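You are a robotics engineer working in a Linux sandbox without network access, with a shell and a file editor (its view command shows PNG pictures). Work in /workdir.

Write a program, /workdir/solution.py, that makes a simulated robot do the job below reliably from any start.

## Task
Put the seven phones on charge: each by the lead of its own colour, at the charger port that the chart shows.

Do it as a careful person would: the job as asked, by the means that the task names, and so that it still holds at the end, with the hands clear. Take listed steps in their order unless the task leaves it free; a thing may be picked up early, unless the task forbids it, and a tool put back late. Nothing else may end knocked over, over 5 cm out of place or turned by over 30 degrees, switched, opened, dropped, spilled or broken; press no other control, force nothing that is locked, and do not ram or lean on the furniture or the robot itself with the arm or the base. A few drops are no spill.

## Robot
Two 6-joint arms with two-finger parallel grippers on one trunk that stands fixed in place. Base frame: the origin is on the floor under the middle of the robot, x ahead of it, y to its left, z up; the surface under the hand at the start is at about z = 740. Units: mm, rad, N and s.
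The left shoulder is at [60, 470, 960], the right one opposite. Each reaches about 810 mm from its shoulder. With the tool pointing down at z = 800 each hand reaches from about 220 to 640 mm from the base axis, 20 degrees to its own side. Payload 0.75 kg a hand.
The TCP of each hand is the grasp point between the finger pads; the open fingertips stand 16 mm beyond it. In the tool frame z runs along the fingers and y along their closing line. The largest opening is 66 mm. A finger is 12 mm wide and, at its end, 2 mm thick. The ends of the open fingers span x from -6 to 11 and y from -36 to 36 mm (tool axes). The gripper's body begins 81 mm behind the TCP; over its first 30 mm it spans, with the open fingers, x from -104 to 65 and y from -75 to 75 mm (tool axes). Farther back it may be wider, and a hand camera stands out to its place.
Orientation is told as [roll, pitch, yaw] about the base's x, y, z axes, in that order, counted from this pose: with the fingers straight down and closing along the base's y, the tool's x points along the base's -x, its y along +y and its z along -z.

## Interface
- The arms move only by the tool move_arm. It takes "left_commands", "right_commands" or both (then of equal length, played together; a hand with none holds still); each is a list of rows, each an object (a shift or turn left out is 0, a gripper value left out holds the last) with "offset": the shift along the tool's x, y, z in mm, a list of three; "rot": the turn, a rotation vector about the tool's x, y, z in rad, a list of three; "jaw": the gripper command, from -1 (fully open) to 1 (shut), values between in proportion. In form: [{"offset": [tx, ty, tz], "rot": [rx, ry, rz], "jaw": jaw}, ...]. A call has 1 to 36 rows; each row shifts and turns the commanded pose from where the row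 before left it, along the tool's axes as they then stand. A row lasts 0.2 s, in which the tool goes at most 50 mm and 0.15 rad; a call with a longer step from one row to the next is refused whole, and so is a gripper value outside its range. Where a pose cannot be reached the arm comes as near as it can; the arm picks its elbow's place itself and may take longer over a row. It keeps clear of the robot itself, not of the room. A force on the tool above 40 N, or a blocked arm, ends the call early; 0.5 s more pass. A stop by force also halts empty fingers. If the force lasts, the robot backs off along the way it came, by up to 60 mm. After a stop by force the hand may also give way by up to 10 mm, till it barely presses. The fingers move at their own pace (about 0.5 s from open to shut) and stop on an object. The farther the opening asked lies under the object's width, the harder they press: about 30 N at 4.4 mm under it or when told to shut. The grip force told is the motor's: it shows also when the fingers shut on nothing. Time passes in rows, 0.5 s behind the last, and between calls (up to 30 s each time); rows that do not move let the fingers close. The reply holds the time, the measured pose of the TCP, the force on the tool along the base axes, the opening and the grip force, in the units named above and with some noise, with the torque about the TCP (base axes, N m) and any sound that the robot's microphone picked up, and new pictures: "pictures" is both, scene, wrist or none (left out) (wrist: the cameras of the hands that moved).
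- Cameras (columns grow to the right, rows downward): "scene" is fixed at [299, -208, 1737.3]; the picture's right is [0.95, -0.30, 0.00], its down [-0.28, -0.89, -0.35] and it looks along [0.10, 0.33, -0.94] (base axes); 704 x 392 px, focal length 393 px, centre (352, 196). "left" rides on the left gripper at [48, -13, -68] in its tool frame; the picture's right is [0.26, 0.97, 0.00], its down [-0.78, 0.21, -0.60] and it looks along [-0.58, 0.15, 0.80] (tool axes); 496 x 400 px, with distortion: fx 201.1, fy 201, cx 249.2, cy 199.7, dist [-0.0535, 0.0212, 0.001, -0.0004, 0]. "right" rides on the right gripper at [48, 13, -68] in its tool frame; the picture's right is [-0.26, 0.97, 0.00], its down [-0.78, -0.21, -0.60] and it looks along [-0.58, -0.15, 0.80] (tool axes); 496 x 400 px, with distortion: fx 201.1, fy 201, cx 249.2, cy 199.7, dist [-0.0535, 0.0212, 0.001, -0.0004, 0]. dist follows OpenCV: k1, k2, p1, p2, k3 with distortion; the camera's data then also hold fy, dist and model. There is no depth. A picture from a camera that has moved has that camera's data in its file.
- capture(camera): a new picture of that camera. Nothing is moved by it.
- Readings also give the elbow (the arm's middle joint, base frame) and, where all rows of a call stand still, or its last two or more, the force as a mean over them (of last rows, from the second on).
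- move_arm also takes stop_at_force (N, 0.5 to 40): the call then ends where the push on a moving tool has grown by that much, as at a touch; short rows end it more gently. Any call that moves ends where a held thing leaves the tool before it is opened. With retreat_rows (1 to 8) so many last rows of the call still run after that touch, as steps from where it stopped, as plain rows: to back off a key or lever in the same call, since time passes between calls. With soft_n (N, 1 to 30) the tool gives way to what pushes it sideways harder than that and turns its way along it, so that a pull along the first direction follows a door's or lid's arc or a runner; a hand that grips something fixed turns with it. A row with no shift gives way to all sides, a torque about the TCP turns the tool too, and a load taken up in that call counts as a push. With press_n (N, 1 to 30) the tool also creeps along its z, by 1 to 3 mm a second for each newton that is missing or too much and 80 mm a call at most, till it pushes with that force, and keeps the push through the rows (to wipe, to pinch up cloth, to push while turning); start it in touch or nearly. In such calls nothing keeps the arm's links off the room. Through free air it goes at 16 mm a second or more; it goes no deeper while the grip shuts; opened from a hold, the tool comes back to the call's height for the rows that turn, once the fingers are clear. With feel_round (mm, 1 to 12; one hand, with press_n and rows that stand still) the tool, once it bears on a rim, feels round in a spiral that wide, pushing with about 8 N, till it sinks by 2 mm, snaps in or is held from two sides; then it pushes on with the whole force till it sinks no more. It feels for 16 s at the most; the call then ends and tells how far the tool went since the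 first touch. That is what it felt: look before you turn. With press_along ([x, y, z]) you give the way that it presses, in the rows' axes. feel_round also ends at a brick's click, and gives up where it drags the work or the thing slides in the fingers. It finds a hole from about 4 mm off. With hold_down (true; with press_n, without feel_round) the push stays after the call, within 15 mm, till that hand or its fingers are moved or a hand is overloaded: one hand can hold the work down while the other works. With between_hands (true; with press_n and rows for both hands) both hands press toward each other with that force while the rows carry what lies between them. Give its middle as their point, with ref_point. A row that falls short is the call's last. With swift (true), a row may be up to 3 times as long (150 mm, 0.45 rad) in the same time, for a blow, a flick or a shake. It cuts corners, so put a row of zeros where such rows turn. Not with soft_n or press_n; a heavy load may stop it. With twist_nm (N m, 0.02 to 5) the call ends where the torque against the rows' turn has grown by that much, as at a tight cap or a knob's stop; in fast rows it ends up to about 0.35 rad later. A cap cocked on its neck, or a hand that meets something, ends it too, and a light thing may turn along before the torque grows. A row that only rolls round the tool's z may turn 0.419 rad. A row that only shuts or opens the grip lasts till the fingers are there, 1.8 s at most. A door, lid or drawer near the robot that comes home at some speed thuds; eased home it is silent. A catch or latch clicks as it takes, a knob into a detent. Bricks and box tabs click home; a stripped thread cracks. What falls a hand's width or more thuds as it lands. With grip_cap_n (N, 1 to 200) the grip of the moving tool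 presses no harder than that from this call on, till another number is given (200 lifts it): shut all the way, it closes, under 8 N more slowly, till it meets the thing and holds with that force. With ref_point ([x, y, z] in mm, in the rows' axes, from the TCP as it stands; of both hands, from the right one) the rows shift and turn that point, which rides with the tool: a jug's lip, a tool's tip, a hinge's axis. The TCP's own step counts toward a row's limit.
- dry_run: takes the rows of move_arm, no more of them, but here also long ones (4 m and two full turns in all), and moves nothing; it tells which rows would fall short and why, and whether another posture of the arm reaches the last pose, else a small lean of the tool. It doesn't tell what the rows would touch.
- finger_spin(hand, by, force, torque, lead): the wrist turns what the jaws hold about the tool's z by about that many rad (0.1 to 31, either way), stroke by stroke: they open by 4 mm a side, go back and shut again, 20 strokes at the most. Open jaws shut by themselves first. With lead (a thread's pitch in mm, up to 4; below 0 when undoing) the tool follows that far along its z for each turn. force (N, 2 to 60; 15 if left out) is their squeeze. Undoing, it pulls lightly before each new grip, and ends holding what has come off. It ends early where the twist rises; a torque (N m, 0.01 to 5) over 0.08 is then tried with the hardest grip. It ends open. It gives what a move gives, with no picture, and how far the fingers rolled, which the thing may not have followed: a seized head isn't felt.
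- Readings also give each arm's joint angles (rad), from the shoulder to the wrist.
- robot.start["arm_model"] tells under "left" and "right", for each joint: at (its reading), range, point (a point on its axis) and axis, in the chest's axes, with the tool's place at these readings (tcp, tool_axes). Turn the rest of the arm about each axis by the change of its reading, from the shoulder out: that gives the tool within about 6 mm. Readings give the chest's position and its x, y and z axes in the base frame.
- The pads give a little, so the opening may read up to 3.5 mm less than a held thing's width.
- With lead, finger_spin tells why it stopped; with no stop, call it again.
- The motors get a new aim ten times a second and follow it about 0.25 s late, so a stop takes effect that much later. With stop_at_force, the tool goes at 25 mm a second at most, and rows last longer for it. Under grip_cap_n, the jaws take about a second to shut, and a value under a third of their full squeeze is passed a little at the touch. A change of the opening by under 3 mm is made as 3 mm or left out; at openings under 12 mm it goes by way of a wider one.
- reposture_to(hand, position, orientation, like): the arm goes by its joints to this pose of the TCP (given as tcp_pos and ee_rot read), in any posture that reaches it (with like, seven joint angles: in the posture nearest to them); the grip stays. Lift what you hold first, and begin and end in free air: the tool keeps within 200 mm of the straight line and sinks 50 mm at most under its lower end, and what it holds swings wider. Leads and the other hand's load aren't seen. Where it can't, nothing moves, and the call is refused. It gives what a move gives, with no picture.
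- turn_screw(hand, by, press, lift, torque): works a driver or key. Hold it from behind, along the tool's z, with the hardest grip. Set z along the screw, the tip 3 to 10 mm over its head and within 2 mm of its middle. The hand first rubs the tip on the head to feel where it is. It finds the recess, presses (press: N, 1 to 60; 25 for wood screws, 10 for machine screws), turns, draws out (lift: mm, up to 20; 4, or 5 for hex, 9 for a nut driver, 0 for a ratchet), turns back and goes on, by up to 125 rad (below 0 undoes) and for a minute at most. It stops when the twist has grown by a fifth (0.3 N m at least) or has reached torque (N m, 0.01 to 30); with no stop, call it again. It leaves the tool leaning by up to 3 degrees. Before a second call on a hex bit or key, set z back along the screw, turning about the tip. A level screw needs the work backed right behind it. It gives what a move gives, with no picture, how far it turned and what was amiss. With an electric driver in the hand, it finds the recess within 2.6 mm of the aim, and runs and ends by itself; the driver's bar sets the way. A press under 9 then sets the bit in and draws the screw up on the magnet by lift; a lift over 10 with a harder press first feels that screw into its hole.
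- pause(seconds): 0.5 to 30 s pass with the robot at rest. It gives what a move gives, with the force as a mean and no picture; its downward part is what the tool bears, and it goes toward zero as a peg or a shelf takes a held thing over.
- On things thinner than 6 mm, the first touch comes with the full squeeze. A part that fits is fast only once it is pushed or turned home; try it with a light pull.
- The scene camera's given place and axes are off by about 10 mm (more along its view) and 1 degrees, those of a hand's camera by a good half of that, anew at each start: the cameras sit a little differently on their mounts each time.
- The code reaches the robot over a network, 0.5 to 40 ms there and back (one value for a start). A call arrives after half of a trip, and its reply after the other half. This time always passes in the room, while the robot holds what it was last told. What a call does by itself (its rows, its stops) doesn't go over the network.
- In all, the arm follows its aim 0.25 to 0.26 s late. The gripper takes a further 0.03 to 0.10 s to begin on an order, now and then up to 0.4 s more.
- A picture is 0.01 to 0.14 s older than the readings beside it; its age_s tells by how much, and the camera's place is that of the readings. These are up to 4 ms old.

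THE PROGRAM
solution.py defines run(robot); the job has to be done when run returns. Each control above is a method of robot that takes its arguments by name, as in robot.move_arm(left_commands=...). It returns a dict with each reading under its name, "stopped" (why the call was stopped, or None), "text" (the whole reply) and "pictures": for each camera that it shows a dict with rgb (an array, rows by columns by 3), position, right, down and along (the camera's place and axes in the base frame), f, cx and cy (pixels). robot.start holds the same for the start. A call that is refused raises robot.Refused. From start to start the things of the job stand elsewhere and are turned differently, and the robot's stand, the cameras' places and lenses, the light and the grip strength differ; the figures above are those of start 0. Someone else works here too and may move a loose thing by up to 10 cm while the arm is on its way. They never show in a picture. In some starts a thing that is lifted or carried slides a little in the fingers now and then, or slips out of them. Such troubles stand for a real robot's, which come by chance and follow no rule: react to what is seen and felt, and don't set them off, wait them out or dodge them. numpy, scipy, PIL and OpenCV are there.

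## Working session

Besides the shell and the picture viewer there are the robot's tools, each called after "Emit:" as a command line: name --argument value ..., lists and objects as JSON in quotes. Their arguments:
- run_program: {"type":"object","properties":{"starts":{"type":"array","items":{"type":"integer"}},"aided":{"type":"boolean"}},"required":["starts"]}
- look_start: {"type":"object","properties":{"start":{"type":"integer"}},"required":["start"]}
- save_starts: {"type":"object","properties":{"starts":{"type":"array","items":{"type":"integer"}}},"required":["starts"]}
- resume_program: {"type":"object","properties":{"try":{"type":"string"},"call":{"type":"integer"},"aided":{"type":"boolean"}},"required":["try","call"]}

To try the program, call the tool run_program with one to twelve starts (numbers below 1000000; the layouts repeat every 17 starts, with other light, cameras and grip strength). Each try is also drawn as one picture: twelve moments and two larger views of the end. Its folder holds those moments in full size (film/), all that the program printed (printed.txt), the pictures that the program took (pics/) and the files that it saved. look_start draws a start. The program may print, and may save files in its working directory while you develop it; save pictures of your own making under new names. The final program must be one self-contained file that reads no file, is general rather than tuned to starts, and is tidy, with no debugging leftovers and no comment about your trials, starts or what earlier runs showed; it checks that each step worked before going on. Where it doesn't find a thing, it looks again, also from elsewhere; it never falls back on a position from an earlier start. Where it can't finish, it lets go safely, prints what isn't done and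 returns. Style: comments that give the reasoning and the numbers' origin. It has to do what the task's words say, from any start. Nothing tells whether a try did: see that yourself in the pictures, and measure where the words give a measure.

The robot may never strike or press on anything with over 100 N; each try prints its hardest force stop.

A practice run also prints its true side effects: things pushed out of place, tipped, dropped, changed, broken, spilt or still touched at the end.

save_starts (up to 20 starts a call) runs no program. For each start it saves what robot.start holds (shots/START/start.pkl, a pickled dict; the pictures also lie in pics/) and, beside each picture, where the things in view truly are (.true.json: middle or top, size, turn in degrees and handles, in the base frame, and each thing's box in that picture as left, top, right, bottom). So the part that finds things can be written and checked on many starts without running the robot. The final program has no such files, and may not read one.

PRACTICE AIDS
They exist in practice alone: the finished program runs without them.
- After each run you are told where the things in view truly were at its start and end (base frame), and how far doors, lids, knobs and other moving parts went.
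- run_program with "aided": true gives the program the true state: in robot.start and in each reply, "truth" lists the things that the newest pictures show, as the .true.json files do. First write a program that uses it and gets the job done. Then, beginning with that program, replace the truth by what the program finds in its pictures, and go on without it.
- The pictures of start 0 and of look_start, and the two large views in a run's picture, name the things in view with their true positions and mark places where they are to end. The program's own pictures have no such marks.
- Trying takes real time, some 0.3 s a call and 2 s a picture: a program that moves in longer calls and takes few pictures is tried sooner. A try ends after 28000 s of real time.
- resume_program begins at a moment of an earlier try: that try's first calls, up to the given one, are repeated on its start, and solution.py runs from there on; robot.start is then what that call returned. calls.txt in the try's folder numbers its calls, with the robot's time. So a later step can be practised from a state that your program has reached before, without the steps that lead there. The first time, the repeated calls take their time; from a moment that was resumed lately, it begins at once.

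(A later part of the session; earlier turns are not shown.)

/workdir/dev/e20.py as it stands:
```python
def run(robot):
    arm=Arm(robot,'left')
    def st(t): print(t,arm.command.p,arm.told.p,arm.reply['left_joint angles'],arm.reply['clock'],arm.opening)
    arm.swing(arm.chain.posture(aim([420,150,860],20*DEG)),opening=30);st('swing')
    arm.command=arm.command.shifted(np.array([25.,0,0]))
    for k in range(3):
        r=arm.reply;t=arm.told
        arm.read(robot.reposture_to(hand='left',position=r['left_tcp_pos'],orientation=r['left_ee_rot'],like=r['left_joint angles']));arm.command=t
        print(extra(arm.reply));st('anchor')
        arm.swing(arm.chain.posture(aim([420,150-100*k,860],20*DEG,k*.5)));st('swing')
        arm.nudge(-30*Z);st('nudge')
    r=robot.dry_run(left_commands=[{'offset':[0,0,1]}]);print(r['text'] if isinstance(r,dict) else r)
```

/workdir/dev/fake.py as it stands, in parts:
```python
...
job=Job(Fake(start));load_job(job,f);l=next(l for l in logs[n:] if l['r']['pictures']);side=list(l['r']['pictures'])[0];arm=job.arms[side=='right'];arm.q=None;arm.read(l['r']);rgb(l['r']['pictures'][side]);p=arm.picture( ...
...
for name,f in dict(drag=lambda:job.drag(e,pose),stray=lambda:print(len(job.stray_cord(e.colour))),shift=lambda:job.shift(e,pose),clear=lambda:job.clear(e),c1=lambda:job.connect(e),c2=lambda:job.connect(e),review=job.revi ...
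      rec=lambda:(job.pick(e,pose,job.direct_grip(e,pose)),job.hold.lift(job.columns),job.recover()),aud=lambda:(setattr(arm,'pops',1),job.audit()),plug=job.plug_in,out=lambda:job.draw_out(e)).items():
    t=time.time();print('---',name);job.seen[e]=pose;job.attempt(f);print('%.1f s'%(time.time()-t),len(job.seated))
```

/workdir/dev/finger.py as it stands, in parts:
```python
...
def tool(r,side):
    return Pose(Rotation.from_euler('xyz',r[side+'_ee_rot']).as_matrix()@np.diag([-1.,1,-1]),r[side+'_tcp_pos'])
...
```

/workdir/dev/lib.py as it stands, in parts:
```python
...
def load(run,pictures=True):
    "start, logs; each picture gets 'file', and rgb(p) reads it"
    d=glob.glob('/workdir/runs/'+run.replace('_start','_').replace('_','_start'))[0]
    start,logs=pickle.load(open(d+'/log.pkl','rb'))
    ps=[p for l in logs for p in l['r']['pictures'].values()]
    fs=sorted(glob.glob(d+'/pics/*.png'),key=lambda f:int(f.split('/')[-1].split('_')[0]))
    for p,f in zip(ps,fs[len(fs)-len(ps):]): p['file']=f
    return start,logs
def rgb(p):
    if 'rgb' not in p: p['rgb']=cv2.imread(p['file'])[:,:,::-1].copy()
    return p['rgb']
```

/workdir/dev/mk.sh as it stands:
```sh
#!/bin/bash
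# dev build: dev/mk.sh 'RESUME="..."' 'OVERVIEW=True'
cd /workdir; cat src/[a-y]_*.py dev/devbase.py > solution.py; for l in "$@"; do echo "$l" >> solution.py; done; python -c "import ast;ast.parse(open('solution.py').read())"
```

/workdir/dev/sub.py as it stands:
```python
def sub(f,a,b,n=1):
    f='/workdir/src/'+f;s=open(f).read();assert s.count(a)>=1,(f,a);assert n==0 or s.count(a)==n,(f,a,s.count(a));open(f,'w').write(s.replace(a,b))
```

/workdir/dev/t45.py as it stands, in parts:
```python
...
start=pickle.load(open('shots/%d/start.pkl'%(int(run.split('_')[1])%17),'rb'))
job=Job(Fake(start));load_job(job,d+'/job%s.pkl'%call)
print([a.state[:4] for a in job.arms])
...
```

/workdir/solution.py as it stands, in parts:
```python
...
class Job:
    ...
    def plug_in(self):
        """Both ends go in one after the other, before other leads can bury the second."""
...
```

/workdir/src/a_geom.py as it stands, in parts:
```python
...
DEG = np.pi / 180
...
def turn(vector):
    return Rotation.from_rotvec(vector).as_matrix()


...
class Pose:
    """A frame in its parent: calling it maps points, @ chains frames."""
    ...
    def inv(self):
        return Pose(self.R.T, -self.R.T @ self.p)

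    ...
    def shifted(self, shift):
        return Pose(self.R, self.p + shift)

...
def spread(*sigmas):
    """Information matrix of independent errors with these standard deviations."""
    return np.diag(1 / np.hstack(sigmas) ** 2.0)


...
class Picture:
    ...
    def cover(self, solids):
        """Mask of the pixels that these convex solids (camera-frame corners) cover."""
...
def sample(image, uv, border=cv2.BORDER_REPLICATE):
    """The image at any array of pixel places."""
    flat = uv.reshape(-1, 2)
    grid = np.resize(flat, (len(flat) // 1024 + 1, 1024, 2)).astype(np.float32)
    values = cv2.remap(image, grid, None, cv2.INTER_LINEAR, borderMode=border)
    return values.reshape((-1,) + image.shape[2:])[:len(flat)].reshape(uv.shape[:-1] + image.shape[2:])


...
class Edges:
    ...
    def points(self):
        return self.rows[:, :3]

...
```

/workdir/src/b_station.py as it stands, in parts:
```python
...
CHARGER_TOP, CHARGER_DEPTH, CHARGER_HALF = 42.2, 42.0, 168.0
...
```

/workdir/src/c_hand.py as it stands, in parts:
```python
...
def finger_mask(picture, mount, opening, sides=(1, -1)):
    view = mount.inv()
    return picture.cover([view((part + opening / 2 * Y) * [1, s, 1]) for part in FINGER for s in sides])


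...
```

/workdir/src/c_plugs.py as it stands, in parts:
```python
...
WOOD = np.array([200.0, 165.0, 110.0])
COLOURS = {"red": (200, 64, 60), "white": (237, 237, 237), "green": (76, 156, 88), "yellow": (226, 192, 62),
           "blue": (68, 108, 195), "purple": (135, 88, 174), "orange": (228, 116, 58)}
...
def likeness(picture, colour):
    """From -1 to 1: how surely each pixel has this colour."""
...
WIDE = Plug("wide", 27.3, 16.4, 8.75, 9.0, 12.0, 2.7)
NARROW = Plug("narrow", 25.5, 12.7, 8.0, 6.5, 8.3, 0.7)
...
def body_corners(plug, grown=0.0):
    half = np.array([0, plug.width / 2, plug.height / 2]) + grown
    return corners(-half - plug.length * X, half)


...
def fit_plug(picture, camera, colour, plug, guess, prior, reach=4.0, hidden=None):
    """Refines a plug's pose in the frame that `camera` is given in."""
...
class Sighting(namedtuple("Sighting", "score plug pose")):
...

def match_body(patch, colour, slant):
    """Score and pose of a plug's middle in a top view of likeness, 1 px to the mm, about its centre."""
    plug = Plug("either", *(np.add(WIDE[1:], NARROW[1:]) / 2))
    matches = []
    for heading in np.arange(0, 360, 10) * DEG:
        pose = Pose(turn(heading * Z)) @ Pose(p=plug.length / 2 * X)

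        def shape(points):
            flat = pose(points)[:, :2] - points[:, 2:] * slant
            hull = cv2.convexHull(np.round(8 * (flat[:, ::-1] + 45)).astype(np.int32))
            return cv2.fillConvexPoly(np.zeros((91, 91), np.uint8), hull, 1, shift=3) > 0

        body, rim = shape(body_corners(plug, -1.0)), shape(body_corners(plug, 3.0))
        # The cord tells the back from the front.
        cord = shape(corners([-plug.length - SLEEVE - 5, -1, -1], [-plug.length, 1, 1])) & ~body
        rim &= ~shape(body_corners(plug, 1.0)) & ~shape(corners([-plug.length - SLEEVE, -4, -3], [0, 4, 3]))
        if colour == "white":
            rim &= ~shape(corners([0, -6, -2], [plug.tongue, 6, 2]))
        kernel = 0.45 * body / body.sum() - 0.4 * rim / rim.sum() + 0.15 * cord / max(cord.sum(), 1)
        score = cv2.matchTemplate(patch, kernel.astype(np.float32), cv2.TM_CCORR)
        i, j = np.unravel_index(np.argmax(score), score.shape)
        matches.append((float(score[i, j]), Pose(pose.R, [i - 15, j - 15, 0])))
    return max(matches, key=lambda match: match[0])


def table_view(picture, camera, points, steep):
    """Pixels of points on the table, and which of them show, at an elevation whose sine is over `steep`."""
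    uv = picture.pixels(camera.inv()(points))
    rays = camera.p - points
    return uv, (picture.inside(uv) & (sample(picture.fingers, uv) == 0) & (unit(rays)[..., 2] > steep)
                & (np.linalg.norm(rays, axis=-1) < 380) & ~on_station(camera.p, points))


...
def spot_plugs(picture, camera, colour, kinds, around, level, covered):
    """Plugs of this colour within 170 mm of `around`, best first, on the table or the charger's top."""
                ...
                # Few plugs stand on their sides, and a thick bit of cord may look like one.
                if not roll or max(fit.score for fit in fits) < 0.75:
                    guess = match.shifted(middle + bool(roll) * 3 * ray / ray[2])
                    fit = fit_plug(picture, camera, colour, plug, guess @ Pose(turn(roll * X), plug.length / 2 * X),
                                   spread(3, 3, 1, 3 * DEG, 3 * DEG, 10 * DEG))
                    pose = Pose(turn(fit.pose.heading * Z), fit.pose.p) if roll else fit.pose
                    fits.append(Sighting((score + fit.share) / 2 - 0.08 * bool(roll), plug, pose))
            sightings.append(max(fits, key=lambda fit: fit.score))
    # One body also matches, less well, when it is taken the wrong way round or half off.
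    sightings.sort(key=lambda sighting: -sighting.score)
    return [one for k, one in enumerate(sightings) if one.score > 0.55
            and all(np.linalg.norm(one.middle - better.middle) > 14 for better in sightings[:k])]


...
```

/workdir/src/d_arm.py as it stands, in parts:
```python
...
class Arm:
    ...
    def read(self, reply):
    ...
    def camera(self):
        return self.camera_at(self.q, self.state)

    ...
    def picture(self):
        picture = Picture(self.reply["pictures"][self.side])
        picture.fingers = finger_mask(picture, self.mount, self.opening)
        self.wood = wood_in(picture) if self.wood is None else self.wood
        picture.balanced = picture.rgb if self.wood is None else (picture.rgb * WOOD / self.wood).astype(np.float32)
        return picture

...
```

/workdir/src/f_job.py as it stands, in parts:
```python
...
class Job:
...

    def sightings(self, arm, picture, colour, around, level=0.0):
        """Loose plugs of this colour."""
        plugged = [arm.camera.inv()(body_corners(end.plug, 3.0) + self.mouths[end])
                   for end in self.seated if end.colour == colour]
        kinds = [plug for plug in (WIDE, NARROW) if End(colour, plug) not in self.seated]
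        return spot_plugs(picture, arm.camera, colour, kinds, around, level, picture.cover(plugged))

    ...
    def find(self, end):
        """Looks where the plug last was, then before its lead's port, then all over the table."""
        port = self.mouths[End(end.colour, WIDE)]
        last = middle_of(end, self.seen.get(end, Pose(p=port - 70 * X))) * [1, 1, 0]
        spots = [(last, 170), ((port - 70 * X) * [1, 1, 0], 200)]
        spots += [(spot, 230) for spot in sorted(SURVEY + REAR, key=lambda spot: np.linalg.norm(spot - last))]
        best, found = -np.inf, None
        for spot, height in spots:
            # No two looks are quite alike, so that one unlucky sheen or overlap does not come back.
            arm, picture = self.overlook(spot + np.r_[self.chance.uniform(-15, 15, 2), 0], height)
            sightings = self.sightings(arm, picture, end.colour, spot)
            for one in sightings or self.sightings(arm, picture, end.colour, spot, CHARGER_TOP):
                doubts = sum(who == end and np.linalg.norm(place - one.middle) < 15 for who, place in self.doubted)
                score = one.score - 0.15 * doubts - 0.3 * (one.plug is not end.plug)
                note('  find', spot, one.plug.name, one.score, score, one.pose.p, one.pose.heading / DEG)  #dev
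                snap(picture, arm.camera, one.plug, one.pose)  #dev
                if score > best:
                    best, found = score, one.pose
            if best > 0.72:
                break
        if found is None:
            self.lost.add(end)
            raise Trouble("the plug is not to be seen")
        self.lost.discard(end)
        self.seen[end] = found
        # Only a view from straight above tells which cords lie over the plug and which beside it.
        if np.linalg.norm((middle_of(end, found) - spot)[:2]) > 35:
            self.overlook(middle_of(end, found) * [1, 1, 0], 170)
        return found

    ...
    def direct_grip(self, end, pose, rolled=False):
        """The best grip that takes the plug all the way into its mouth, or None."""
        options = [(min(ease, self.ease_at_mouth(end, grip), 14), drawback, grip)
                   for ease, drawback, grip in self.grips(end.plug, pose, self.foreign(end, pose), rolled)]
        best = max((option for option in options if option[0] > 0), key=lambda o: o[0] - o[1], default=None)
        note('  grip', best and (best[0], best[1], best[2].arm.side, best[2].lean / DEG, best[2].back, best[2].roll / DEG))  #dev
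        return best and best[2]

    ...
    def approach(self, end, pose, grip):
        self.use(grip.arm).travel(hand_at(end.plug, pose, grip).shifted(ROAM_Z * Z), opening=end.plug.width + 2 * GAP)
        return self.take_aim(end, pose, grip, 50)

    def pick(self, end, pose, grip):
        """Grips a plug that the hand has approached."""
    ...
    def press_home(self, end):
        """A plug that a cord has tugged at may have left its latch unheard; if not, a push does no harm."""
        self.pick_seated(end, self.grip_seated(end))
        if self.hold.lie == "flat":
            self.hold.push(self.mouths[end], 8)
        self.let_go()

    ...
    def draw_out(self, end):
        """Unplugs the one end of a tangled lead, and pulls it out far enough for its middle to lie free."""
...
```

```bash
cd /workdir; cat src/d_arm.py; diff old/src_033b/c_plugs.py src/c_plugs.py
```

```text
# ---------------------------------------------------------------- the arms

DOWN = np.diag([-1.0, 1.0, -1.0])  # the tool's axes with the fingers straight down
PALM = np.array([[x, y, -81.0] for x in (-104, 65) for y in (-75, 75)])  # where the gripper's body begins
JOINTS = [0, 1, 3, 4, 5, 6]  # the third of the seven readings belongs to no joint


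def aim(point, lean, heading=0.0):
    """A hand pose whose fingers lean forward from straight down and face along `heading`."""
    return Pose(turn(heading * Z) @ turn(-lean * Y) @ DOWN, point)


class Chain:
    """One arm's kinematics, from the robot's own model."""

    def __init__(self, start, side):
        model = start["arm_model"][side]
        chest = np.array(start["chest position"])
        self.at = np.array(model["at"])[JOINTS]
        self.limits = np.array(model["range"])[JOINTS]
        self.points = np.array(model["point"])[JOINTS] + chest
        self.axes = unit(np.array(model["axis"])[JOINTS])
        self.tool = Pose(Rotation.from_matrix(np.array(model["tool_axes"]).T).as_matrix(), model["tcp"] + chest)

    def forward(self, q):
        """Tool pose and its Jacobian."""
        link, points, axes = Pose(), [], []
        for point, axis, R in zip(self.points, self.axes, turn(self.axes * (q - self.at)[:, None])):
            points.append(link(point))
            axes.append(link.R @ axis)
            link = link @ Pose(R, point - R @ point)
        tool = link @ self.tool
        return tool, np.vstack([np.cross(axes, tool.p - np.array(points)).T, np.array(axes).T])

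    def solve(self, pose, q):
        """Joint angles near q that give this pose, or None."""
        q = np.array(q, float)
        for _ in range(40):
            tool, J = self.forward(q)
            step = np.linalg.lstsq(J, pose.minus(tool), rcond=None)[0]
            if abs(step).max() < 1e-6:
                return q
            q += step * min(1, 0.4 / abs(step).max())
        return None

    def posture(self, pose):
        """The one set of joint angles for this pose with the elbow up and the wrist bent its usual way."""
        away = pose.p - self.points[0]
        turned = self.axes[0, 2] * np.arctan2(away[1], away[0])
        q = self.solve(pose, [turned, 0.6, 1.6, -0.5, 0.8, turned + 0.5])
        if q is not None and np.sin(q[4]) < 0:
            q = self.solve(pose, q * [1, 1, 1, 1, -1, 1] + [0, 0, 0, np.pi, 0, np.pi])
        if q is None:
            return None
        q = (q + np.pi) % (2 * np.pi) - np.pi
        return q if ((q > self.limits[:, 0] + 0.02) & (q < self.limits[:, 1] - 0.02)).all() else None


class Arm:
    """Moves one hand in the station's frame and learns, from every picture, where it truly is.

    A Kalman filter holds the station's place in the base frame (x, y, z, yaw), the six joints'
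    zero errors, what is left of the camera mount's error, and a small local error (gear play)
    that fades as the hand moves on.
    """
    STATIC = np.r_[100, 100, 4, 0.2, np.array([1.2, 0.6, 0.6, 3.5, 2, 3.5]) * DEG, [0.7] * 3, [0.3 * DEG] * 3]
    LOCAL = np.r_[[0.5] * 3, [0.15 * DEG] * 3]
    STIFFNESS = 1e3 * np.array([76, 220, 232, 58, 120, 20])  # N mm per rad, from torque and lag in a push

    def __init__(self, robot, side):
        self.robot, self.side = robot, side
        self.sign = 1 if side == "left" else -1
        self.chain = Chain(robot.start, side)
        self.mount = nominal_mount(side)
        self.state = np.r_[500.0, 100.0, TABLE_Z, np.zeros(19)]  # a rough middle of the table
        self.doubt = np.diag(np.r_[self.STATIC, self.LOCAL] ** 2)
        self.q = self.wood = None
        self.snaps = self.pops = 0  # plugs heard to latch and to come out while this arm moved
        self.read(robot.start)
        self.command = self.told

    def read(self, reply):
        def own(name):
            return np.array(reply[f"{self.side}_{name}"], float)
        self.told = Pose(Rotation.from_euler("xyz", own("ee_rot")).as_matrix() @ DOWN, own("tcp_pos"))
        # Joint readings come in steps of 0.1 degree, 1 mm at the hand; the pose reads ten times finer.
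        coarse = own("joint angles")[JOINTS]
        tool, J = self.chain.forward(coarse)
        weighted = J.T @ spread([0.05] * 3, [0.03 * DEG] * 3)
        q = coarse + np.linalg.solve(weighted @ J + spread([0.1 * DEG] * 6), weighted @ self.told.minus(tool))
        if self.q is not None:
            keep = np.r_[np.ones(16), np.full(6, np.exp(-abs(q - self.q).sum() / 0.3))]
            self.state *= keep
            self.doubt = self.doubt * np.outer(keep, keep) + np.diag(np.r_[np.zeros(16), self.LOCAL ** 2] * (1 - keep ** 2))
        self.q, self.reply = q, reply
        self.opening, self.force = float(own("opening")), own("force")
        self.snaps += (reply.get("heard") or "").count("snap")
        self.pops += (reply.get("heard") or "").count("pop")

    @staticmethod
    def station_in_base(state):
        return Pose(turn(state[3] * Z), state[:3])

    def in_base(self, vector):
        return turn(self.state[3] * Z) @ vector

    def camera_at(self, q, state):
        tool = self.chain.forward(q + state[4:10])[0]
        return (self.station_in_base(state).inv() @ tool @ self.mount.moved(state[10:16])).moved(state[16:])

    @property
    def camera(self):
        return self.camera_at(self.q, self.state)

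    @property
    def hand(self):
        return self.camera @ self.mount.inv()

    def joints_for(self, hand):
        """The readings at which the fingers would truly have this pose, or None."""
        camera = (hand @ self.mount).moved(-self.state[16:])
        q = self.chain.posture(self.station_in_base(self.state) @ camera @ self.mount.moved(self.state[10:16]).inv())
        return None if q is None else q - self.state[4:10]

    # ---- seeing

    def picture(self):
        picture = Picture(self.reply["pictures"][self.side])
        picture.fingers = finger_mask(picture, self.mount, self.opening)
        self.wood = wood_in(picture) if self.wood is None else self.wood
        picture.balanced = picture.rgb if self.wood is None else (picture.rgb * WOOD / self.wood).astype(np.float32)
        return picture

    def camera_slopes(self):
        camera = self.camera
        return slopes(lambda step: self.camera_at(self.q, self.state + step).minus(camera), len(self.state))

    def learn(self, fit):
        """Takes in a measured camera pose."""
        before = self.state
        noise = np.linalg.inv(fit.information + spread([1e3] * 3, [10] * 3))
        for _ in range(3):
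            H = self.camera_slopes()
            gain = self.doubt @ H.T @ np.linalg.inv(H @ self.doubt @ H.T + noise)
            self.state = before + gain @ (fit.pose.minus(self.camera) + H @ (self.state - before))
        self.doubt = self.doubt - gain @ H @ self.doubt

    def locate(self, picture, afresh=False, covered=0):
        """Matches the station to the picture and learns from it. Returns the fit, or None."""
        hidden = cv2.dilate(picture.fingers | covered, np.ones((7, 7)))

        def usable(camera, edges, uv):
            return ~behind_charger(camera.p, edges.points) & (sample(hidden, uv) == 0)

        H = self.camera_slopes()
        doubt = H @ self.doubt @ H.T
        if afresh:
            guesses = search_station(picture, self.told @ self.mount, hidden)
            prior = spread([20] * 3, [3 * DEG] * 3)
        else:
            draws = np.random.default_rng(0).multivariate_normal(np.zeros(6), doubt, 12)
            guesses = [self.camera] + [self.camera.moved(1.5 * draw) for draw in draws]
            prior = np.linalg.inv(9 * doubt)
        fits, views = [], [(picture, picture.value, STATION, usable)]
        for guess in guesses:
            fits.append(fit_edges(views, guess, prior, (5, 4, 3, 2, 2, 1.5, 1.5), glare=True))
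            if fits[-1].share > 0.8 and not afresh:
                break
        # A right match seats over 80 % of the edges that leads do not cover, a wrong one under half.
        fit = max(fits, key=lambda f: len(f.seated), default=None)
        if fit is None or fit.share < 0.55 or len(fit.seated) < 25:
            return None
        self.learn(fit)
        return fit

    # ---- moving

    def rows_to(self, pose, pace=35.0, count=1):
        """Rows that take the command straight to this base-frame pose at `pace` mm a row."""
        start, change, rows = self.command, pose.minus(self.command), []
        count = max(count, int(np.ceil(max(np.linalg.norm(change[:3]) / pace, np.linalg.norm(change[3:]) / 0.12))))
        for k in range(1, count + 1):
            # The robot keeps only tenths of a millimetre of a row, so the rest is carried on.
            step = self.command.inv() @ start.moved(change * k / count)
            offset, rot = step.p.round(1), turn_vector(step.R).round(3)
            rows.append({"offset": offset.tolist(), "rot": rot.tolist()})
            self.command = self.command @ Pose(turn(rot), offset)
        return rows

    def play(self, rows, look, **options):
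        for first in range(0, len(rows), 36):
            if look and first + 36 >= len(rows):
                options["pictures"] = "wrist"
            try:
                self.read(self.robot.move_arm(**{f"{self.side}_commands": rows[first:first + 36]}, **options))
                stop = self.reply["stopped"]
            except self.robot.Refused as refusal:
                stop = refusal
            if stop:
                self.command = self.told
                raise Trouble(stop)

    def finish(self, rows, opening=None, look=False, **options):
        """Plays the rows, with the fingers going to `opening` on the way, and comes to rest."""
        # A picture is older than its readings, so the arm must stand still before it is taken.
        rows = rows + [{}, {}]
        if opening is not None:
            rows[0]["jaw"] = 1 - opening / 33
        self.play(rows, look, **options)

    def needs(self, hand):
        q = self.joints_for(hand)
        if q is None:
            raise Trouble(f"the {self.side} hand cannot reach {hand.p.round()}")
        return q

    def go(self, hand, pace=20.0, **more):
        """Straight to this hand pose."""
        q = self.needs(hand)
        if abs(q - self.q)[3] > 1.2:  # so near its dead point the wrist cannot keep up with a straight line
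            return self.swing(q, **more)
        self.finish(self.rows_to(self.chain.forward(q)[0], pace), **more)
        self.check_arrival()

    def check_arrival(self):
        # Near its own body the robot stops short without saying so, and takes further rows from there.
        # Sag and friction alone make up to 20 mm and 0.05 rad.
        short = self.command.minus(self.told)
        if np.linalg.norm(short[:3]) > 35 or np.linalg.norm(short[3:]) > 0.2:
            # A hand that is held back by a cord, on the other hand, still has its aim.
            if np.linalg.norm(self.force) < 20:
                self.command = self.told
            raise Trouble(f"the {self.side} hand stopped short")

    def swing(self, q, pace=32.0, **more):
        """To these joint angles by the joints, which never folds the wrist through its dead point."""
        start = self.chain.solve(self.command, self.q)
        start = self.q if start is None else start
        goal = self.chain.forward(q)[0].p
        count = int(max(abs(q - start).max() / 0.12, np.linalg.norm(goal - self.command.p) / pace)) + 1
        floor, rows = min(goal[2], self.command.p[2]), []
        for k in range(1, count + 1):
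            # The joints' way is an arc, which must not sag toward the table.
            pose = self.chain.forward(start + (q - start) * k / count)[0]
            rows += self.rows_to(pose.shifted(max(floor - pose.p[2], 0) * Z), 45.0)
        self.finish(rows, **more)
        self.check_arrival()

    def travel(self, hand, **more):
        self.swing(self.needs(hand), **more)

    def nudge(self, shift, pace=10.0, **more):
        """Shifts the command, and so keeps what earlier nudges did against the joints' friction."""
        self.finish(self.rows_to(self.command.shifted(self.in_base(shift)), pace, 2), **more)

    def descend(self, hand):
        """From just above this pose: down in short steps, each correcting the last. Returns whether it got there."""
        for height, gain in ((11, 0.8), (7.5, 0.6), (4, 0.5), (0.7, 0.4)):
            self.nudge((hand.p + height * Z - self.hand.p) * [gain, gain, 1])
            note('  down', height, self.hand.minus(hand) * SC, self.force)  #dev
        return self.hand.p[2] < hand.p[2] + 3.5  # a cord's thickness would be 4

    def rise(self):
        """Up to where the fingertips pass 25 mm over the phones."""
        if self.hand.p[2] < 100:
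            self.nudge((105 - self.hand.p[2]) * Z, pace=20)

    def grip(self, opening, look=False):
        self.finish([{}], opening, look)

    def ease(self, hand):
        """Degrees to spare at this pose before the wrist's dead point, a joint's stop or a straight elbow."""
        q = self.joints_for(hand)
        if q is None:
            return -np.inf
        # The robot's stand stops a low hand where its camera comes to x = 200 or its body to x = 150.
        tool = self.chain.forward(q)[0]
        if tool.p[2] < TABLE_Z + 85 and min(tool(self.mount.p)[0] - 200, tool(PALM)[:, 0].min() - 150) < 15:
            return -np.inf
        stops = np.minimum(q - self.chain.limits[:, 0], self.chain.limits[:, 1] - q).min()
        return min(q[4] - 8 * DEG, 2 * (stops - 2 * DEG), (q[2] - 30 * DEG) / 2, (130 * DEG - abs(q[3])) / 3) / DEG

    def give(self, point, force):
        """How far the command must lie beyond the hand (base frame) to push with `force` at its `point`."""
        tool, J = self.chain.forward(self.q)
        force = self.in_base(force)
        return J @ (J.T @ np.r_[force, np.cross(tool.R @ point, force)] / self.STIFFNESS)


class Trouble(Exception):
    """A step did not work out."""
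142a143,160
> def fit_lying(picture, camera, colour, plug, guess):
>     """Refines the pose of a loose plug, seen from behind; a twisted cord may have rolled it any way."""
>     level, ray = turn(guess.heading * Z), camera.p - guess.p
>     axes = np.kron(np.eye(2), level)
>     best = fit_plug(picture, camera, colour, plug, guess, spread(4, 4, 2, 5 * DEG, 5 * DEG, 6 * DEG), 10)
>     # The right roll seats nine tenths of the outline; a wrong one, or a plug under a cord, four fifths at most.
>     bar = max(best.share - overspill(picture, camera, colour, plug, best.pose) + 0.08, 0.84)
>     for roll in np.array([35, -35, 65, -65, 90] if bar < 1 else []) * DEG:
>         height = (plug.width * abs(np.sin(roll)) + plug.height * np.cos(roll)) / 2
>         rolled = Pose(level @ turn(roll * X), guess.p + ray * (height - guess.p[2]) / ray[2])
>         prior = axes @ spread(4, 4, 1.5, 15 * DEG, 5 * DEG, 8 * DEG) @ axes.T
>         fit = fit_plug(picture, camera, colour, plug, rolled, prior, 7)
>         if (score := fit.share - overspill(picture, camera, colour, plug, fit.pose)) > bar:
>             best, bar = fit, score
>     # Upside down, a plug is just the same.
>     return best._replace(pose=best.pose @ Pose(turn(np.pi * (best.pose.R[2, 2] < 0) * X)))
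> 
> 
201,202c219,220
<     # Cords are 4 mm thick and vanish under this opening; bodies do not.
<     lumps = cv2.morphologyEx((like > 0).astype(np.uint8), cv2.MORPH_OPEN, cv2.getStructuringElement(2, (9, 9)))
---
>     # Cords are 4 mm thick and vanish under this opening; bodies do not, even on their sides.
>     lumps = cv2.morphologyEx((like > 0).astype(np.uint8), cv2.MORPH_OPEN, cv2.getStructuringElement(2, (7, 7)))
215,218c233,242
<             fits = {plug: fit_plug(picture, camera, colour, plug, match.shifted(middle) @ Pose(p=plug.length / 2 * X),
<                                    spread(3, 3, 1, 3 * DEG, 3 * DEG, 10 * DEG)) for plug in kinds}
<             plug = max(fits, key=lambda kind: fits[kind].share)
<             sightings.append(Sighting((score + fits[plug].share) / 2, plug, fits[plug].pose))
---
>             fits = []
>             for roll, plug in product((0, 90 * DEG), kinds):
>                 # Few plugs stand on their sides, and a thick bit of cord may look like one.
>                 if not roll or max(fit.score for fit in fits) < 0.75:
>                     guess = match.shifted(middle + bool(roll) * 3 * ray / ray[2])
>                     fit = fit_plug(picture, camera, colour, plug, guess @ Pose(turn(roll * X), plug.length / 2 * X),
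>                                    spread(3, 3, 1, 3 * DEG, 3 * DEG, 10 * DEG))
>                     pose = Pose(turn(fit.pose.heading * Z), fit.pose.p) if roll else fit.pose
>                     fits.append(Sighting((score + fit.share) / 2 - 0.08 * bool(roll), plug, pose))
>             sightings.append(max(fits, key=lambda fit: fit.score))
```

```bash
cd /workdir; cat dev/sub.py; cat dev/t86.py dev/t87.py; ls -la dev/ov_*; cat dev/lib.py
```

```text
def sub(f,a,b,n=1):
    f='/workdir/src/'+f;s=open(f).read();assert s.count(a)>=1,(f,a);assert n==0 or s.count(a)==n,(f,a,s.count(a));open(f,'w').write(s.replace(a,b))
exec(open('/workdir/dev/lib.py').read())
new=spot_plugs
s=open('/workdir/old/src_033b/c_plugs.py').read();exec(s[s.index('def spot_plugs'):s.index('def trace_cord')]);old=spot_plugs
D=pickle.load(open(sys.argv[1],'rb'));out=[];T=[0,0]
for d in D[::int(sys.argv[2])]:
    data=dict(d['data']);rgb(data);p=Picture(data);p.fingers=finger_mask(p,Pose(*d['mount']),d['opening']);p.balanced=(p.rgb*WOOD/d['wood']).astype(np.float32)
    cam=Pose(*d['cam']);tool=cam@Pose(*d['mount']).inv();v=tool.R@turn(-8*DEG*Y)@Z;around=(cam.p-v*cam.p[2]/v[2])*[1,1,0]
    for c in COLOURS:
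        seat={k:m for cc,k,m in d['seated'] if cc==c};kinds=[k for k in (WIDE,NARROW) if k.name not in seat]
        if not kinds or not all((k.name,c) in d['truth'] for k in kinds) and not d['bad']: continue
        cov=p.cover([cam.inv()(body_corners(k,3.)+seat[k.name]) for k in (WIDE,NARROW) if k.name in seat])
        for w,f in enumerate((old,new)):
            t=time.time();S=f(p,cam,c,kinds,around,0.,cov);T[w]+=time.time()-t
            for o in S:
                tr=[(np.linalg.norm((o.pose((o.plug.tongue-o.plug.length)/2*X)-d['truth'][k.name,c][0])[:2]),k.name,d['truth'][k.name,c][1]) for k in kinds if (k.name,c) in d['truth']]
                dist,kn,yaw=min(tr) if tr else (-1,'',0)
                out.append((w,d['run'],d['n'],d['bad'],c,o.plug.name,round(o.score,2),round(dist,1),kn==o.plug.name,o.pose.p.round(),round(o.pose.heading/DEG)))
pickle.dump(out,open(sys.argv[1]+'.res','wb'));print(T)
import pickle,numpy as np
R=pickle.load(open('dev/ov_a.pkl.res','rb'))+pickle.load(open('dev/ov_b.pkl.res','rb'))
for w in (0,1):
    r=[x for x in R if x[0]==w and x[7]>=0]
    for lo,hi in ((.55,.65),(.65,.72),(.72,.85),(.85,2)):
        q=[x for x in r if lo<=x[6]<hi];print(w,lo,'true',sum(x[7]<8 and x[8] for x in q),'wrong kind',sum(x[7]<8 and not x[8] for x in q),'false',sum(x[7]>=8 for x in q))
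O={(x[1],x[2],x[4],x[5],x[6]) for x in R if x[0]==0}
for x in R:
    if x[0]==1 and (x[1],x[2],x[4],x[5],x[6]) not in O and (x[6]>.68): print(*x[1:])
-rw-r--r-- 1 agent agent 567929 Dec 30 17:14 dev/ov_a.pkl
-rw-r--r-- 1 agent agent  83941 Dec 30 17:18 dev/ov_a.pkl.res
-rw-r--r-- 1 agent agent 365762 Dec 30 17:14 dev/ov_b.pkl
-rw-r--r-- 1 agent agent  56142 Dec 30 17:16 dev/ov_b.pkl.res
import pickle,glob,time,sys
exec(''.join(open(f).read() for f in sorted(glob.glob('/workdir/src/[a-y]_*.py'))))
exec(open('/workdir/dev/devbase.py').read())
def told(r,s): return Pose(Rotation.from_euler('xyz',r[s+'_ee_rot']).as_matrix()@DOWN,r[s+'_tcp_pos'])
def replay(logs,start,s,cmd=None):
    "yields log entry, commanded pose"
    cmd=cmd or told(start,s)
    for l in logs:
        for row in l['args'].get(s+'_commands',[]): cmd=cmd@Pose(turn(np.round(row.get('rot',[0,0,0]),3)),np.round(row.get('offset',[0,0,0]),1))
        if s+'_commands' in l['args']:
            if l['r']['stopped']: cmd=told(l['r'],s)
            yield l,cmd
class Fake:
    class Refused(Exception): pass
    def __init__(s,start): s.start=start;s.n=0
    def reposture_to(s,**k): raise s.Refused()
def grid(ims,cols,out='v/a.png'):
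    ims=list(ims)
    while len(ims)%cols: ims.append(np.zeros_like(ims[0]))
    cv2.imwrite(out,np.vstack([np.hstack(ims[i:i+cols]) for i in range(0,len(ims),cols)]))
def note(*a): print(*[fmt(x) for x in a])
def views(run,upto=9999):
    "replays the calibration of a Job run; yields (call, arm, picture, log entry)"
    start,logs=load(run)
    arms={s:Arm(Fake(start),s) for s in('left','right')};sh={s:[] for s in arms}
    for l in logs:
        if l['n']>upto: break
        for s,a in arms.items():
            if s+'_commands' not in l['args']: continue
            a.read(l['r'])
            if s not in l['r']['pictures']: continue
            rgb(l['r']['pictures'][s]);p=a.picture();sh[s].append((p,a.opening))
            if len(sh[s])==2: a.mount=fit_mount(s,sh[s])
            if len(sh[s])>2: a.locate(p,len(sh[s])==3);yield l['n'],a,p,l

def load(run,pictures=True):
    "start, logs; each picture gets 'file', and rgb(p) reads it"
    d=glob.glob('/workdir/runs/'+run.replace('_start','_').replace('_','_start'))[0]
    start,logs=pickle.load(open(d+'/log.pkl','rb'))
    ps=[p for l in logs for p in l['r']['pictures'].values()]
    fs=sorted(glob.glob(d+'/pics/*.png'),key=lambda f:int(f.split('/')[-1].split('_')[0]))
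    for p,f in zip(ps,fs[len(fs)-len(ps):]): p['file']=f
    return start,logs
def rgb(p):
    if 'rgb' not in p: p['rgb']=cv2.imread(p['file'])[:,:,::-1].copy()
    return p['rgb']
```

```bash
cd /workdir; cat > /tmp/p.py <<'EOF'
exec(open('dev/sub.py').read())
f='c_plugs.py'
sub(f,'''def match_body(patch, colour, slant):''','''def match_body(patch, colour, slant, roll):''')
sub(f,'''        pose = Pose(turn(heading * Z)) @ Pose(p=plug.length / 2 * X)

        def shape(points):
            flat = pose(points)[:, :2] - points[:, 2:] * slant
''','''        pose = Pose(turn(heading * Z)) @ Pose(turn(roll * X), plug.length / 2 * X)

        def shape(points):
            flat = pose(points)[:, :2] - pose(points)[:, 2:] * slant
''')
s=open('src/'+f).read()
a=s.index('def spot_plugs');b=s.index('    # One body also matches, less well')
s=s[:a]+'''def spot_plugs(picture, camera, colour, kinds, around, covered, level=0.0, roll=0.0):
    """Plugs of this colour within 170 mm of `around`, best first, that lie at this level, flat or on their sides."""
    low, height = around - 170, level + (7.0 if roll else 4.0)
    x, y = np.mgrid[:340, :340]
    ground = np.stack([x + low[0], y + low[1], np.full(x.shape, height)], -1)
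    # Flatter than 20 degrees, or from afar, a plug is too few pixels to judge.
    uv, seen = table_view(picture, camera, ground, steep=0.33)
    seen &= sample(covered, uv) == 0
    if level:
        seen &= (ground[..., 0] > -25) & (abs(ground[..., 1]) < CHARGER_HALF + 15)
    like = np.pad(sample(likeness(picture, colour), uv) * seen, 70)
    # Cords are 4 mm thick and vanish under this opening; bodies do not.
    disc = cv2.getStructuringElement(cv2.MORPH_ELLIPSE, (7, 7) if roll else (9, 9))
    lumps = cv2.morphologyEx((like > 0).astype(np.uint8), cv2.MORPH_OPEN, disc)
    sightings = []
    for _ in range(8):
        if not lumps.any():
            break
        i, j = np.unravel_index(np.argmax(cv2.blur(lumps.astype(np.float32), (15, 15)) * lumps), lumps.shape)
        middle = np.array([low[0] + i - 70, low[1] + j - 70, height])
        ray = camera.p - middle
        score, match = match_body(like[i - 60:i + 61, j - 60:j + 61], colour, ray[:2] / ray[2], roll)
        cv2.circle(lumps, (int(j), int(i)), 12, 0, -1)
        cv2.circle(lumps, (int(j + match.p[1]), int(i + match.p[0])), 20, 0, -1)
        if score > 0.55:
            # Colour bleeds too much to tell the two kinds apart; their edges do it.
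            fits = {plug: fit_plug(picture, camera, colour, plug, match.shifted(middle) @ Pose(p=plug.length / 2 * X),
                                   spread(3, 3, 1, 3 * DEG, 3 * DEG, 10 * DEG)) for plug in kinds}
            plug = max(fits, key=lambda kind: fits[kind].share)
            sightings.append(Sighting((score + fits[plug].share) / 2, plug, fits[plug].pose @ Pose(turn(-roll * X))))
'''+s[b:]
open('src/'+f,'w').write(s)
EOF
python /tmp/p.py
cat > dev/t89.py <<'EOF'
exec(open('/workdir/dev/lib.py').read())
D=pickle.load(open(sys.argv[1],'rb'));out=[]
for d in D:
    if not d['bad']: continue
    data=dict(d['data']);rgb(data);p=Picture(data);p.fingers=finger_mask(p,Pose(*d['mount']),d['opening']);p.balanced=(p.rgb*WOOD/d['wood']).astype(np.float32)
    cam=Pose(*d['cam']);tool=cam@Pose(*d['mount']).inv();v=tool.R@turn(-8*DEG*Y)@Z;around=(cam.p-v*cam.p[2]/v[2])*[1,1,0]
    for c in COLOURS:
        seat={k:m for cc,k,m in d['seated'] if cc==c};kinds=[k for k in (WIDE,NARROW) if k.name not in seat]
        if not kinds or (c not in d['what'] and not d['what'].startswith('survey')): continue
        cov=p.cover([cam.inv()(body_corners(k,3.)+seat[k.name]) for k in (WIDE,NARROW) if k.name in seat])
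        for roll in (0,90*DEG):
            for o in spot_plugs(p,cam,c,kinds,around,cov,0.,roll):
                tr=[(np.linalg.norm((o.pose((o.plug.tongue-o.plug.length)/2*X)-d['truth'][k.name,c][0])[:2]),k.name,d['truth'][k.name,c][0][2]) for k in kinds if (k.name,c) in d['truth']]
                dist,kn,z=min(tr) if tr else (-1,'',0)
                if c in d['what'] or z>5.5 : print(d['run'],d['n'],d['what'][:14],'R' if roll else '-',c,o.plug.name,round(o.score,2),'d',round(dist,1),kn,'z',round(z,1),o.pose.p.round(),round(o.pose.heading/DEG))
EOF
(python dev/t89.py dev/ov_a.pkl > /tmp/a.txt &  python dev/t89.py dev/ov_b.pkl > /tmp/b.txt; wait); wc -l /tmp/a.txt /tmp/b.txt; cat /tmp/a.txt /tmp/b.txt | head -120
```

```text
  1 /tmp/a.txt
  1 /tmp/b.txt
  2 total
033_106 1089 green narrow 2 R green wide 0.81 d 4.0 narrow z 4.6 [-207.   83.    7.] 20
033_111 1345 purple narrow  R purple narrow 0.8 d -1  z 0 [-244. -289.    7.] -177
```

```bash
cd /workdir; cat > /tmp/p.py <<'EOF'
exec(open('dev/sub.py').read())
f='f_job.py'
sub(f,'''around, level=0.0):
        """Loose''','''around, **lying):
        """Loose''')
sub(f,'''kinds, around, level, picture.cover(plugged))''','''kinds, around, picture.cover(plugged), **lying)''')
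sub(f,'''            sightings = self.sightings(arm, picture, end.colour, spot)
            for one in sightings or self.sightings(arm, picture, end.colour, spot, CHARGER_TOP):
''','''            view = arm, picture, end.colour, spot
            sightings = self.sightings(*view) or self.sightings(*view, level=CHARGER_TOP)
            if all(one.plug is not end.plug for one in sightings):
                # A twisted cord may hold it on its side; from above, the two kinds then look alike.
                for one in self.sightings(*view, roll=90 * DEG):
                    if all(np.linalg.norm(one.middle - other.middle) > 14 for other in sightings):
                        sightings.append(Sighting(one.score - 0.08, end.plug, one.pose))
            for one in sightings:
''')
EOF
python /tmp/p.py
python - <<'EOF'
s=open('/workdir/dev/fake.py').read()
s=s.replace("job.pick(e,pose,job.direct_grip(e,pose))","job.pick(e,job.approach(e,pose,job.direct_grip(e,pose)),job.direct_grip(e,pose))").replace("out=lambda:job.draw_out(e))","press=lambda:job.press_home(e),out=lambda:job.draw_out(e))")
open('/workdir/dev/fake.py','w').write(s)
EOF
cat dev/devbase.py | sed -n 1,200p | grep -n "def load_job" -A22; timeout 550 python dev/fake.py 033_106:318 green narrow 2>&1 | tail -70
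```

```text
39:def load_job(job,name):
40-    d=pickle.load((gzip.open if open(name,'rb').read(2)==b'\x1f\x8b' else open)(name,'rb'));E=lambda k:End(k[0],{'wide':WIDE,'narrow':NARROW}[k[1]])
41-    for a in job.arms:
42-        v=d['arms'][a.side];a.state=v['state'];a.doubt=v['doubt'];a.wood=v['wood'];a.mount=Pose(*v['mount']);a.command=Pose(*v['command'])
43-    job.parked={a for a in job.arms if a.side in d['parked']}
44-    job.seen={E(k):Pose(*v) for k,v in d['seen'].items()};job.seated={E(k) for k in d['seated']};job.unlatched={E(k) for k in d.get('unlatched',())}
45-    for a in job.arms: a.snaps=a.pops=0
46-    job.arms[0].snaps=d.get('latched',len(job.seated))
47-    job.redone=Counter({E(k):v for k,v in d.get('popped',{}).items()});job.drags=Counter({E(k):v for k,v in d.get('drags',{}).items()})
48-    job.mouths={E(k):v for k,v in d['mouths'].items()};job.current=d.get('current');job.untidy=d.get('untidy',set());job.leads={c:np.where(v==3,.1,v/10).astype(np.float32) for c,v in d.get('leads',job.leads).items()}
49-def dump(start=None):
50-    pickle.dump((start,LOG),open('log.pkl','wb'))
51-def tru(r,name):
52-    for t in r.get('truth') or []:
53-        if t['name']==name: return t['centre'],t['yaw'],t['tilt']
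54-def extra(r):
55-    return [l for l in r['text'].split('\n') if not l.startswith(('left','right','chest','clock'))]
56-PORTS=dict(red=2,white=1,green=5,yellow=3,blue=4,purple=7,orange=6);SLOTS=dict(zip('red white green yellow blue purple orange'.split(),range(7)))
57-def ortho(pic,cam,z=4.0,sc=1.5,box=(110,-290,330,-330)):
58-    x,y=np.meshgrid(np.arange(box[0],box[1],-1/sc),np.arange(box[2],box[3],-1/sc),indexing='ij')
59-    uv=pic.pixels(cam.inv()(np.stack([x,y,np.full_like(x,z)],-1)))
60-    ok=pic.inside(uv)&(sample(pic.fingers,uv)==0)
61-    return (sample(pic.rgb,uv)*ok[...,None])[:,:,::-1].clip(0,255).astype(np.uint8)
  shift left 35.00 15
  shut 12.10 0.10 [ 0.08  0.1   0.69  0.08 -0.03  0.05]
  lay flat 78.00 []
0.6 s 3
--- clear
0.1 s 3
--- c1
  hemmed 0 0
  grip (13.59 0.54 left 35.00 15 0.00)
  grip (14 1.54 left 15.00 15 48.00)
  scoop [ 0.11  0.12 -2.57  0.08  0.01  0.05] [ 3.9 -3.3 -3.1]
  shut 12.10 0.10 [ 0.11  0.12 -2.57  0.08  0.01  0.05]
  measure 1 0 [0. 0. 0. 0. 0. 0.] 12.10
  locate None
  measure 1 0 [0. 0. 0. 0. 0. 0.] 12.10
  locate None
  relaxed [14.83 -0.13  0.17] [ 3.9 -3.3 -3.1] True
2.4 s 4
--- c2
TROUBLE BUG Traceback (most recent call last):
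  File "<string>", line 2190, in attempt
  File "/workdir/dev/fake.py", line 27, in <lambda>
    for name,f in dict(drag=lambda:job.drag(e,pose),stray=lambda:print(len(job.stray_cord(e.colour))),shift=lambda:job.shift(e,pose),clear=lambda:job.clear(e),c1=lambda:job.connect(e),c2=lambda:job.connect(e),review=job.review,
                                                                                                                                                                                                  ~~~~~~~~~~~^^^
  File "<string>", line 2025, in connect
  File "<string>", line 1595, in find
  File "<string>", line 1460, in sightings
  File "<string>", line 671, in spot_plugs
ValueError: max() iterable argument is empty

max() iterable argument is empty.
0.1 s 4
--- review
UNSEAT green narrow
UNSEAT red narrow
0.8 s 2
--- rec
  grip (14 1.23 left 20.00 15 0.00)
  grip (14 1.43 left 20.00 15 0.00)
  shut 12.10 0.10 [0.06 0.09 0.7  0.04 0.01 0.06]
  place [-50.  40.   4.] 0.34 0.34
  lay flat 78.00 []
1.1 s 2
--- aud
0.0 s 2
--- plug
===== room yellow narrow
===== green narrow 12.53
  hemmed 0 0
  grip (13.43 1.02 left 25.00 15 0.00)
  grip (14 2.39 left 15.00 18 40.00)
  scoop [ 0.1   0.17 -2.59  0.09  0.    0.02] [ 3.9 -3.3 -3.1]
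  shut 12.10 0.10 [ 0.1   0.17 -2.59  0.09  0.    0.02]
  measure 1 0 [0. 0. 0. 0. 0. 0.] 12.10
  locate None
  measure 1 0 [0. 0. 0. 0. 0. 0.] 12.10
  locate None
  relaxed [14.79 -0.11  0.18] [ 3.9 -3.3 -3.1] True
6.5 s 3
--- press
  grip (14 6.51 left 30.00 15 0.00)
  shut 12.10 0.10 [ 0.03  0.06  0.65  0.04 -0.02  0.04]
  relaxed [12.71  0.04  0.11] [ 3.9 -3.3 -3.1] False
0.5 s 3
--- out
  grip (14 6.39 left 30.00 15 0.00)
  laying left 330 [-220. -160.    0.] 60.00 2.08
  shut 12.10 0.10 [ 0.03  0.03  0.68  0.04 -0.02  0.04]
  pull 4 [-6.66 -3.17 -2.44] [ 3.9 -3.3 -3.1] False
0.8 s 2
```

```bash
cd /workdir; grep -n "roll=90" src/f_job.py; cp -r src old/src_035; ls runs/033_start106/job3*.pkl; dev/mk.sh 'RESUME="/workdir/runs/033_start106/job318.pkl"' CAP=1; tail -5 solution.py; grep -n "CAP\|CALL" dev/devbase.py
```

```text
315:                for one in self.sightings(*view, roll=90 * DEG):
runs/033_start106/job318.pkl
runs/033_start106/job33.pkl
runs/033_start106/job334.pkl
runs/033_start106/job350.pkl
runs/033_start106/job364.pkl
runs/033_start106/job383.pkl
runs/033_start106/job393.pkl
    im=ortho(pic,cam,2).copy();cv2.putText(im,'%d trace'%CALL[0],(3,20),0,.7,(255,255,255),2)
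    for q in way: cv2.circle(im,(int((330-q[1])*1.5),int((110-q[0])*1.5)),1,(0,0,0),-1)
    os.makedirs('over',exist_ok=True);cv2.imwrite('over/%04d.png'%CALL[0],im)
RESUME="/workdir/runs/033_start106/job318.pkl"
CAP=1
6:RESUME=None;CAP=1000;OVERVIEW=False;DBG=[];LOG=[];SNAPS=[];NOTE=[];CALL=[0]
13:            r=f(**k);s.n+=1;CALL[0]=s.n
21:    with open('notes.txt','a') as f: f.write('#%d '%CALL[0]+' '.join(fmt(x) for x in a)+'\n')
32:    os.makedirs('snaps',exist_ok=True);im=show(pic,cam,[(plug,pose)],3,100);cv2.putText(im,str(CALL[0]),(3,14),0,.5,(255,255,255),1)
33:    SNAPS.append(0);cv2.imwrite('snaps/%04d_%d.png'%(CALL[0],len(SNAPS)),im)
38:      mouths={k(e):v for e,v in job.mouths.items()},current=job.current,untidy=job.untidy,latched=sum(a.snaps-a.pops for a in job.arms),leads={c:(10*v).astype(np.uint8) for c,v in job.leads.items()}),gzip.open(name or 'job%d.pkl'%CALL[0],'wb',1))
65:    im=ortho(pic,arm.camera);cv2.putText(im,'%d %s'%(CALL[0],label),(3,20),0,.7,(255,255,255),2)
66:    os.makedirs('over',exist_ok=True);cv2.imwrite('over/%04d.png'%CALL[0],im)
74:        im=MOS['im'][:,:,::-1].clip(0,255).astype(np.uint8).copy();cv2.putText(im,str(CALL[0]),(3,390),0,.8,(255,255,255),2)
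75:        os.makedirs('mos',exist_ok=True);cv2.imwrite('mos/%04d.png'%CALL[0],im)
77:    im=ortho(pic,cam,2).copy();cv2.putText(im,'%d trace'%CALL[0],(3,20),0,.7,(255,255,255),2)
79:    os.makedirs('over',exist_ok=True);cv2.imwrite('over/%04d.png'%CALL[0],im)
```

```bash
cd /workdir; cat > dev/res.py <<'EOF'
# dev/res.py 033_106:318:"job.current='green';job.plug_in()" ...
import sys,pickle,glob,os
T={}
for a in sys.argv[1:]:
    run,n,code=a.split(':',2);d=glob.glob('/workdir/runs/'+run.replace('_','_start'))[0]
    start,logs=pickle.load(open(d+'/log.pkl','rb'));l=[l for l in logs if l['n']==int(n)][0]
    assert os.path.exists(d+'/job%s.pkl'%n)
    T[tuple(l['r']['left_tcp_pos']+l['r']['right_tcp_pos'])]=(d+'/job%s.pkl'%n,code)
os.system('dev/mk.sh')
open('solution.py','a').write('''
TAB=%r
_run=run
def run(robot):
    global RESUME
    here=np.r_[robot.start['left_tcp_pos'],robot.start['right_tcp_pos']]
    RESUME,code=TAB[min(TAB,key=lambda k:abs(here-k).sum())]
    if code: Job.work=lambda job:exec(code,globals(),dict(job=job))
    _run(robot)
'''%T)
EOF
for r in 033_start125 031_start117 033_start114; do echo $r; grep -n "=====" runs/$r/notes.txt | cut -d: -f2- | cut -c1-34 | awk '{printf "%s | ",$0}' | cut -c1-1500; echo; done
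```

```text
033_start125
#20 ===== survey 4.72 | #35 ===== relay yellow x | #48 ===== survey 21.35 | #63 ===== relay red x | #82 ===== survey 37.24 | #97 ===== red wide 48.50 | #134 ===== red narrow 50.50 | #171 ===== survey 52.58 | #182 ===== white wide 62.94 | #218 ===== white narrow 65.46 | #246 ===== white narrow 71.08 | #280 ===== survey 73.61 | #291 ===== room green narrow | #309 ===== green wide 85.49 | #343 ===== green narrow 87.89 | #376 ===== survey 89.99 | #387 ===== room orange wide | #389 ===== purple narrow 99.11 | #425 ===== purple wide 101.72 | #461 ===== survey 104.40 | #473 ===== blue wide 112.42 | #490 ===== blue wide 120.97 | #526 ===== blue narrow 123.99 | #569 ===== survey 128.29 | #580 ===== orange wide 134.28 | #616 ===== orange narrow 137.52 | #636 ===== orange narrow 142.90 | #669 ===== survey 145.25 | #681 ===== yellow narrow 150.21 | #714 ===== yellow wide 153.38 | #731 ===== yellow wide 157.74 | #764 ===== survey 160.37 | 

031_start117
#20 ===== survey 5.25 | #38 ===== relay green x | #56 ===== survey 24.76 | #75 ===== relay purple x | #93 ===== survey 43.80 | #112 ===== room yellow wide | #130 ===== room yellow narrow | #147 ===== green wide 64.67 | #186 ===== green narrow 66.99 | #224 ===== survey 69.16 | #242 ===== yellow narrow 82.16 | #259 ===== yellow narrow 85.33 | #314 ===== yellow wide 87.56 | #331 ===== yellow wide 90.61 | #359 ===== yellow wide 95.86 | #378 ===== yellow wide 101.23 | #394 ===== tug yellow wide | #407 ===== yellow wide 105.98 | #435 ===== yellow wide 110.92 | #451 ===== survey 112.38 | #469 ===== blue wide 125.30 | #486 ===== blue wide 159.25 | #524 ===== blue narrow 161.35 | #567 ===== survey 165.82 | #579 ===== purple narrow 174.05 | #596 ===== purple narrow 227.13 | #632 ===== purple wide 229.37 | #677 ===== survey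 233.69 | #690 ===== room yellow wide | #709 ===== red wide 244.36 | #747 ===== red narrow 247.05 | #783 ===== survey 249.42 | #792 ===== white wide 254.78 | #828 ===== white narrow 257.82 | #856 ===== white narrow 263.51 | #884 ===== tug white narrow | #895 ===== white narrow 271.24 | #933 ===== survey 274.84 | #942 ===== orange wide 278.00 | #977 ===== orange narrow 280.62 | #1012 ===== survey 282.86 | #1022 ===== yellow wide 286.43 | #1041 ===== yellow wide 288.98 | #1069 ===== tug yellow wide | #1082 ===== yellow wide 297.33 | #1093 ===== tug yellow wide | #1105 ===== yellow wide 302.90 | #1116 ===== tug yellow wide | #1128 ===== survey 308.52 | #1137 ===== yellow

033_start114
#19 ===== survey 4.41 | #33 ===== white wide 17.32 | #66 ===== white narrow 19.46 | #101 ===== survey 21.34 | #115 ===== room purple wide | #132 ===== yellow narrow 33.09 | #168 ===== yellow wide 34.79 | #202 ===== survey 37.05 | #215 ===== room red narrow | #232 ===== red wide 49.62 | #266 ===== red narrow 52.04 | #303 ===== survey 54.74 | #318 ===== blue wide 65.85 | #355 ===== blue narrow 68.89 | #391 ===== survey 71.06 | #403 ===== purple narrow 78.86 | #441 ===== purple wide 81.40 | #464 ===== purple wide 85.95 | #499 ===== survey 89.41 | #510 ===== room green narrow | #526 ===== room green narrow | #528 ===== green wide 101.05 | #544 ===== green wide 105.36 | #579 ===== green narrow 108.32 | #636 ===== survey 112.81 | #645 ===== orange wide 116.48 | #662 ===== orange wide 123.18 | #697 ===== orange narrow 125.85 | #784 ===== orange narrow 131.13 | #817 ===== survey 133.49 | 
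```

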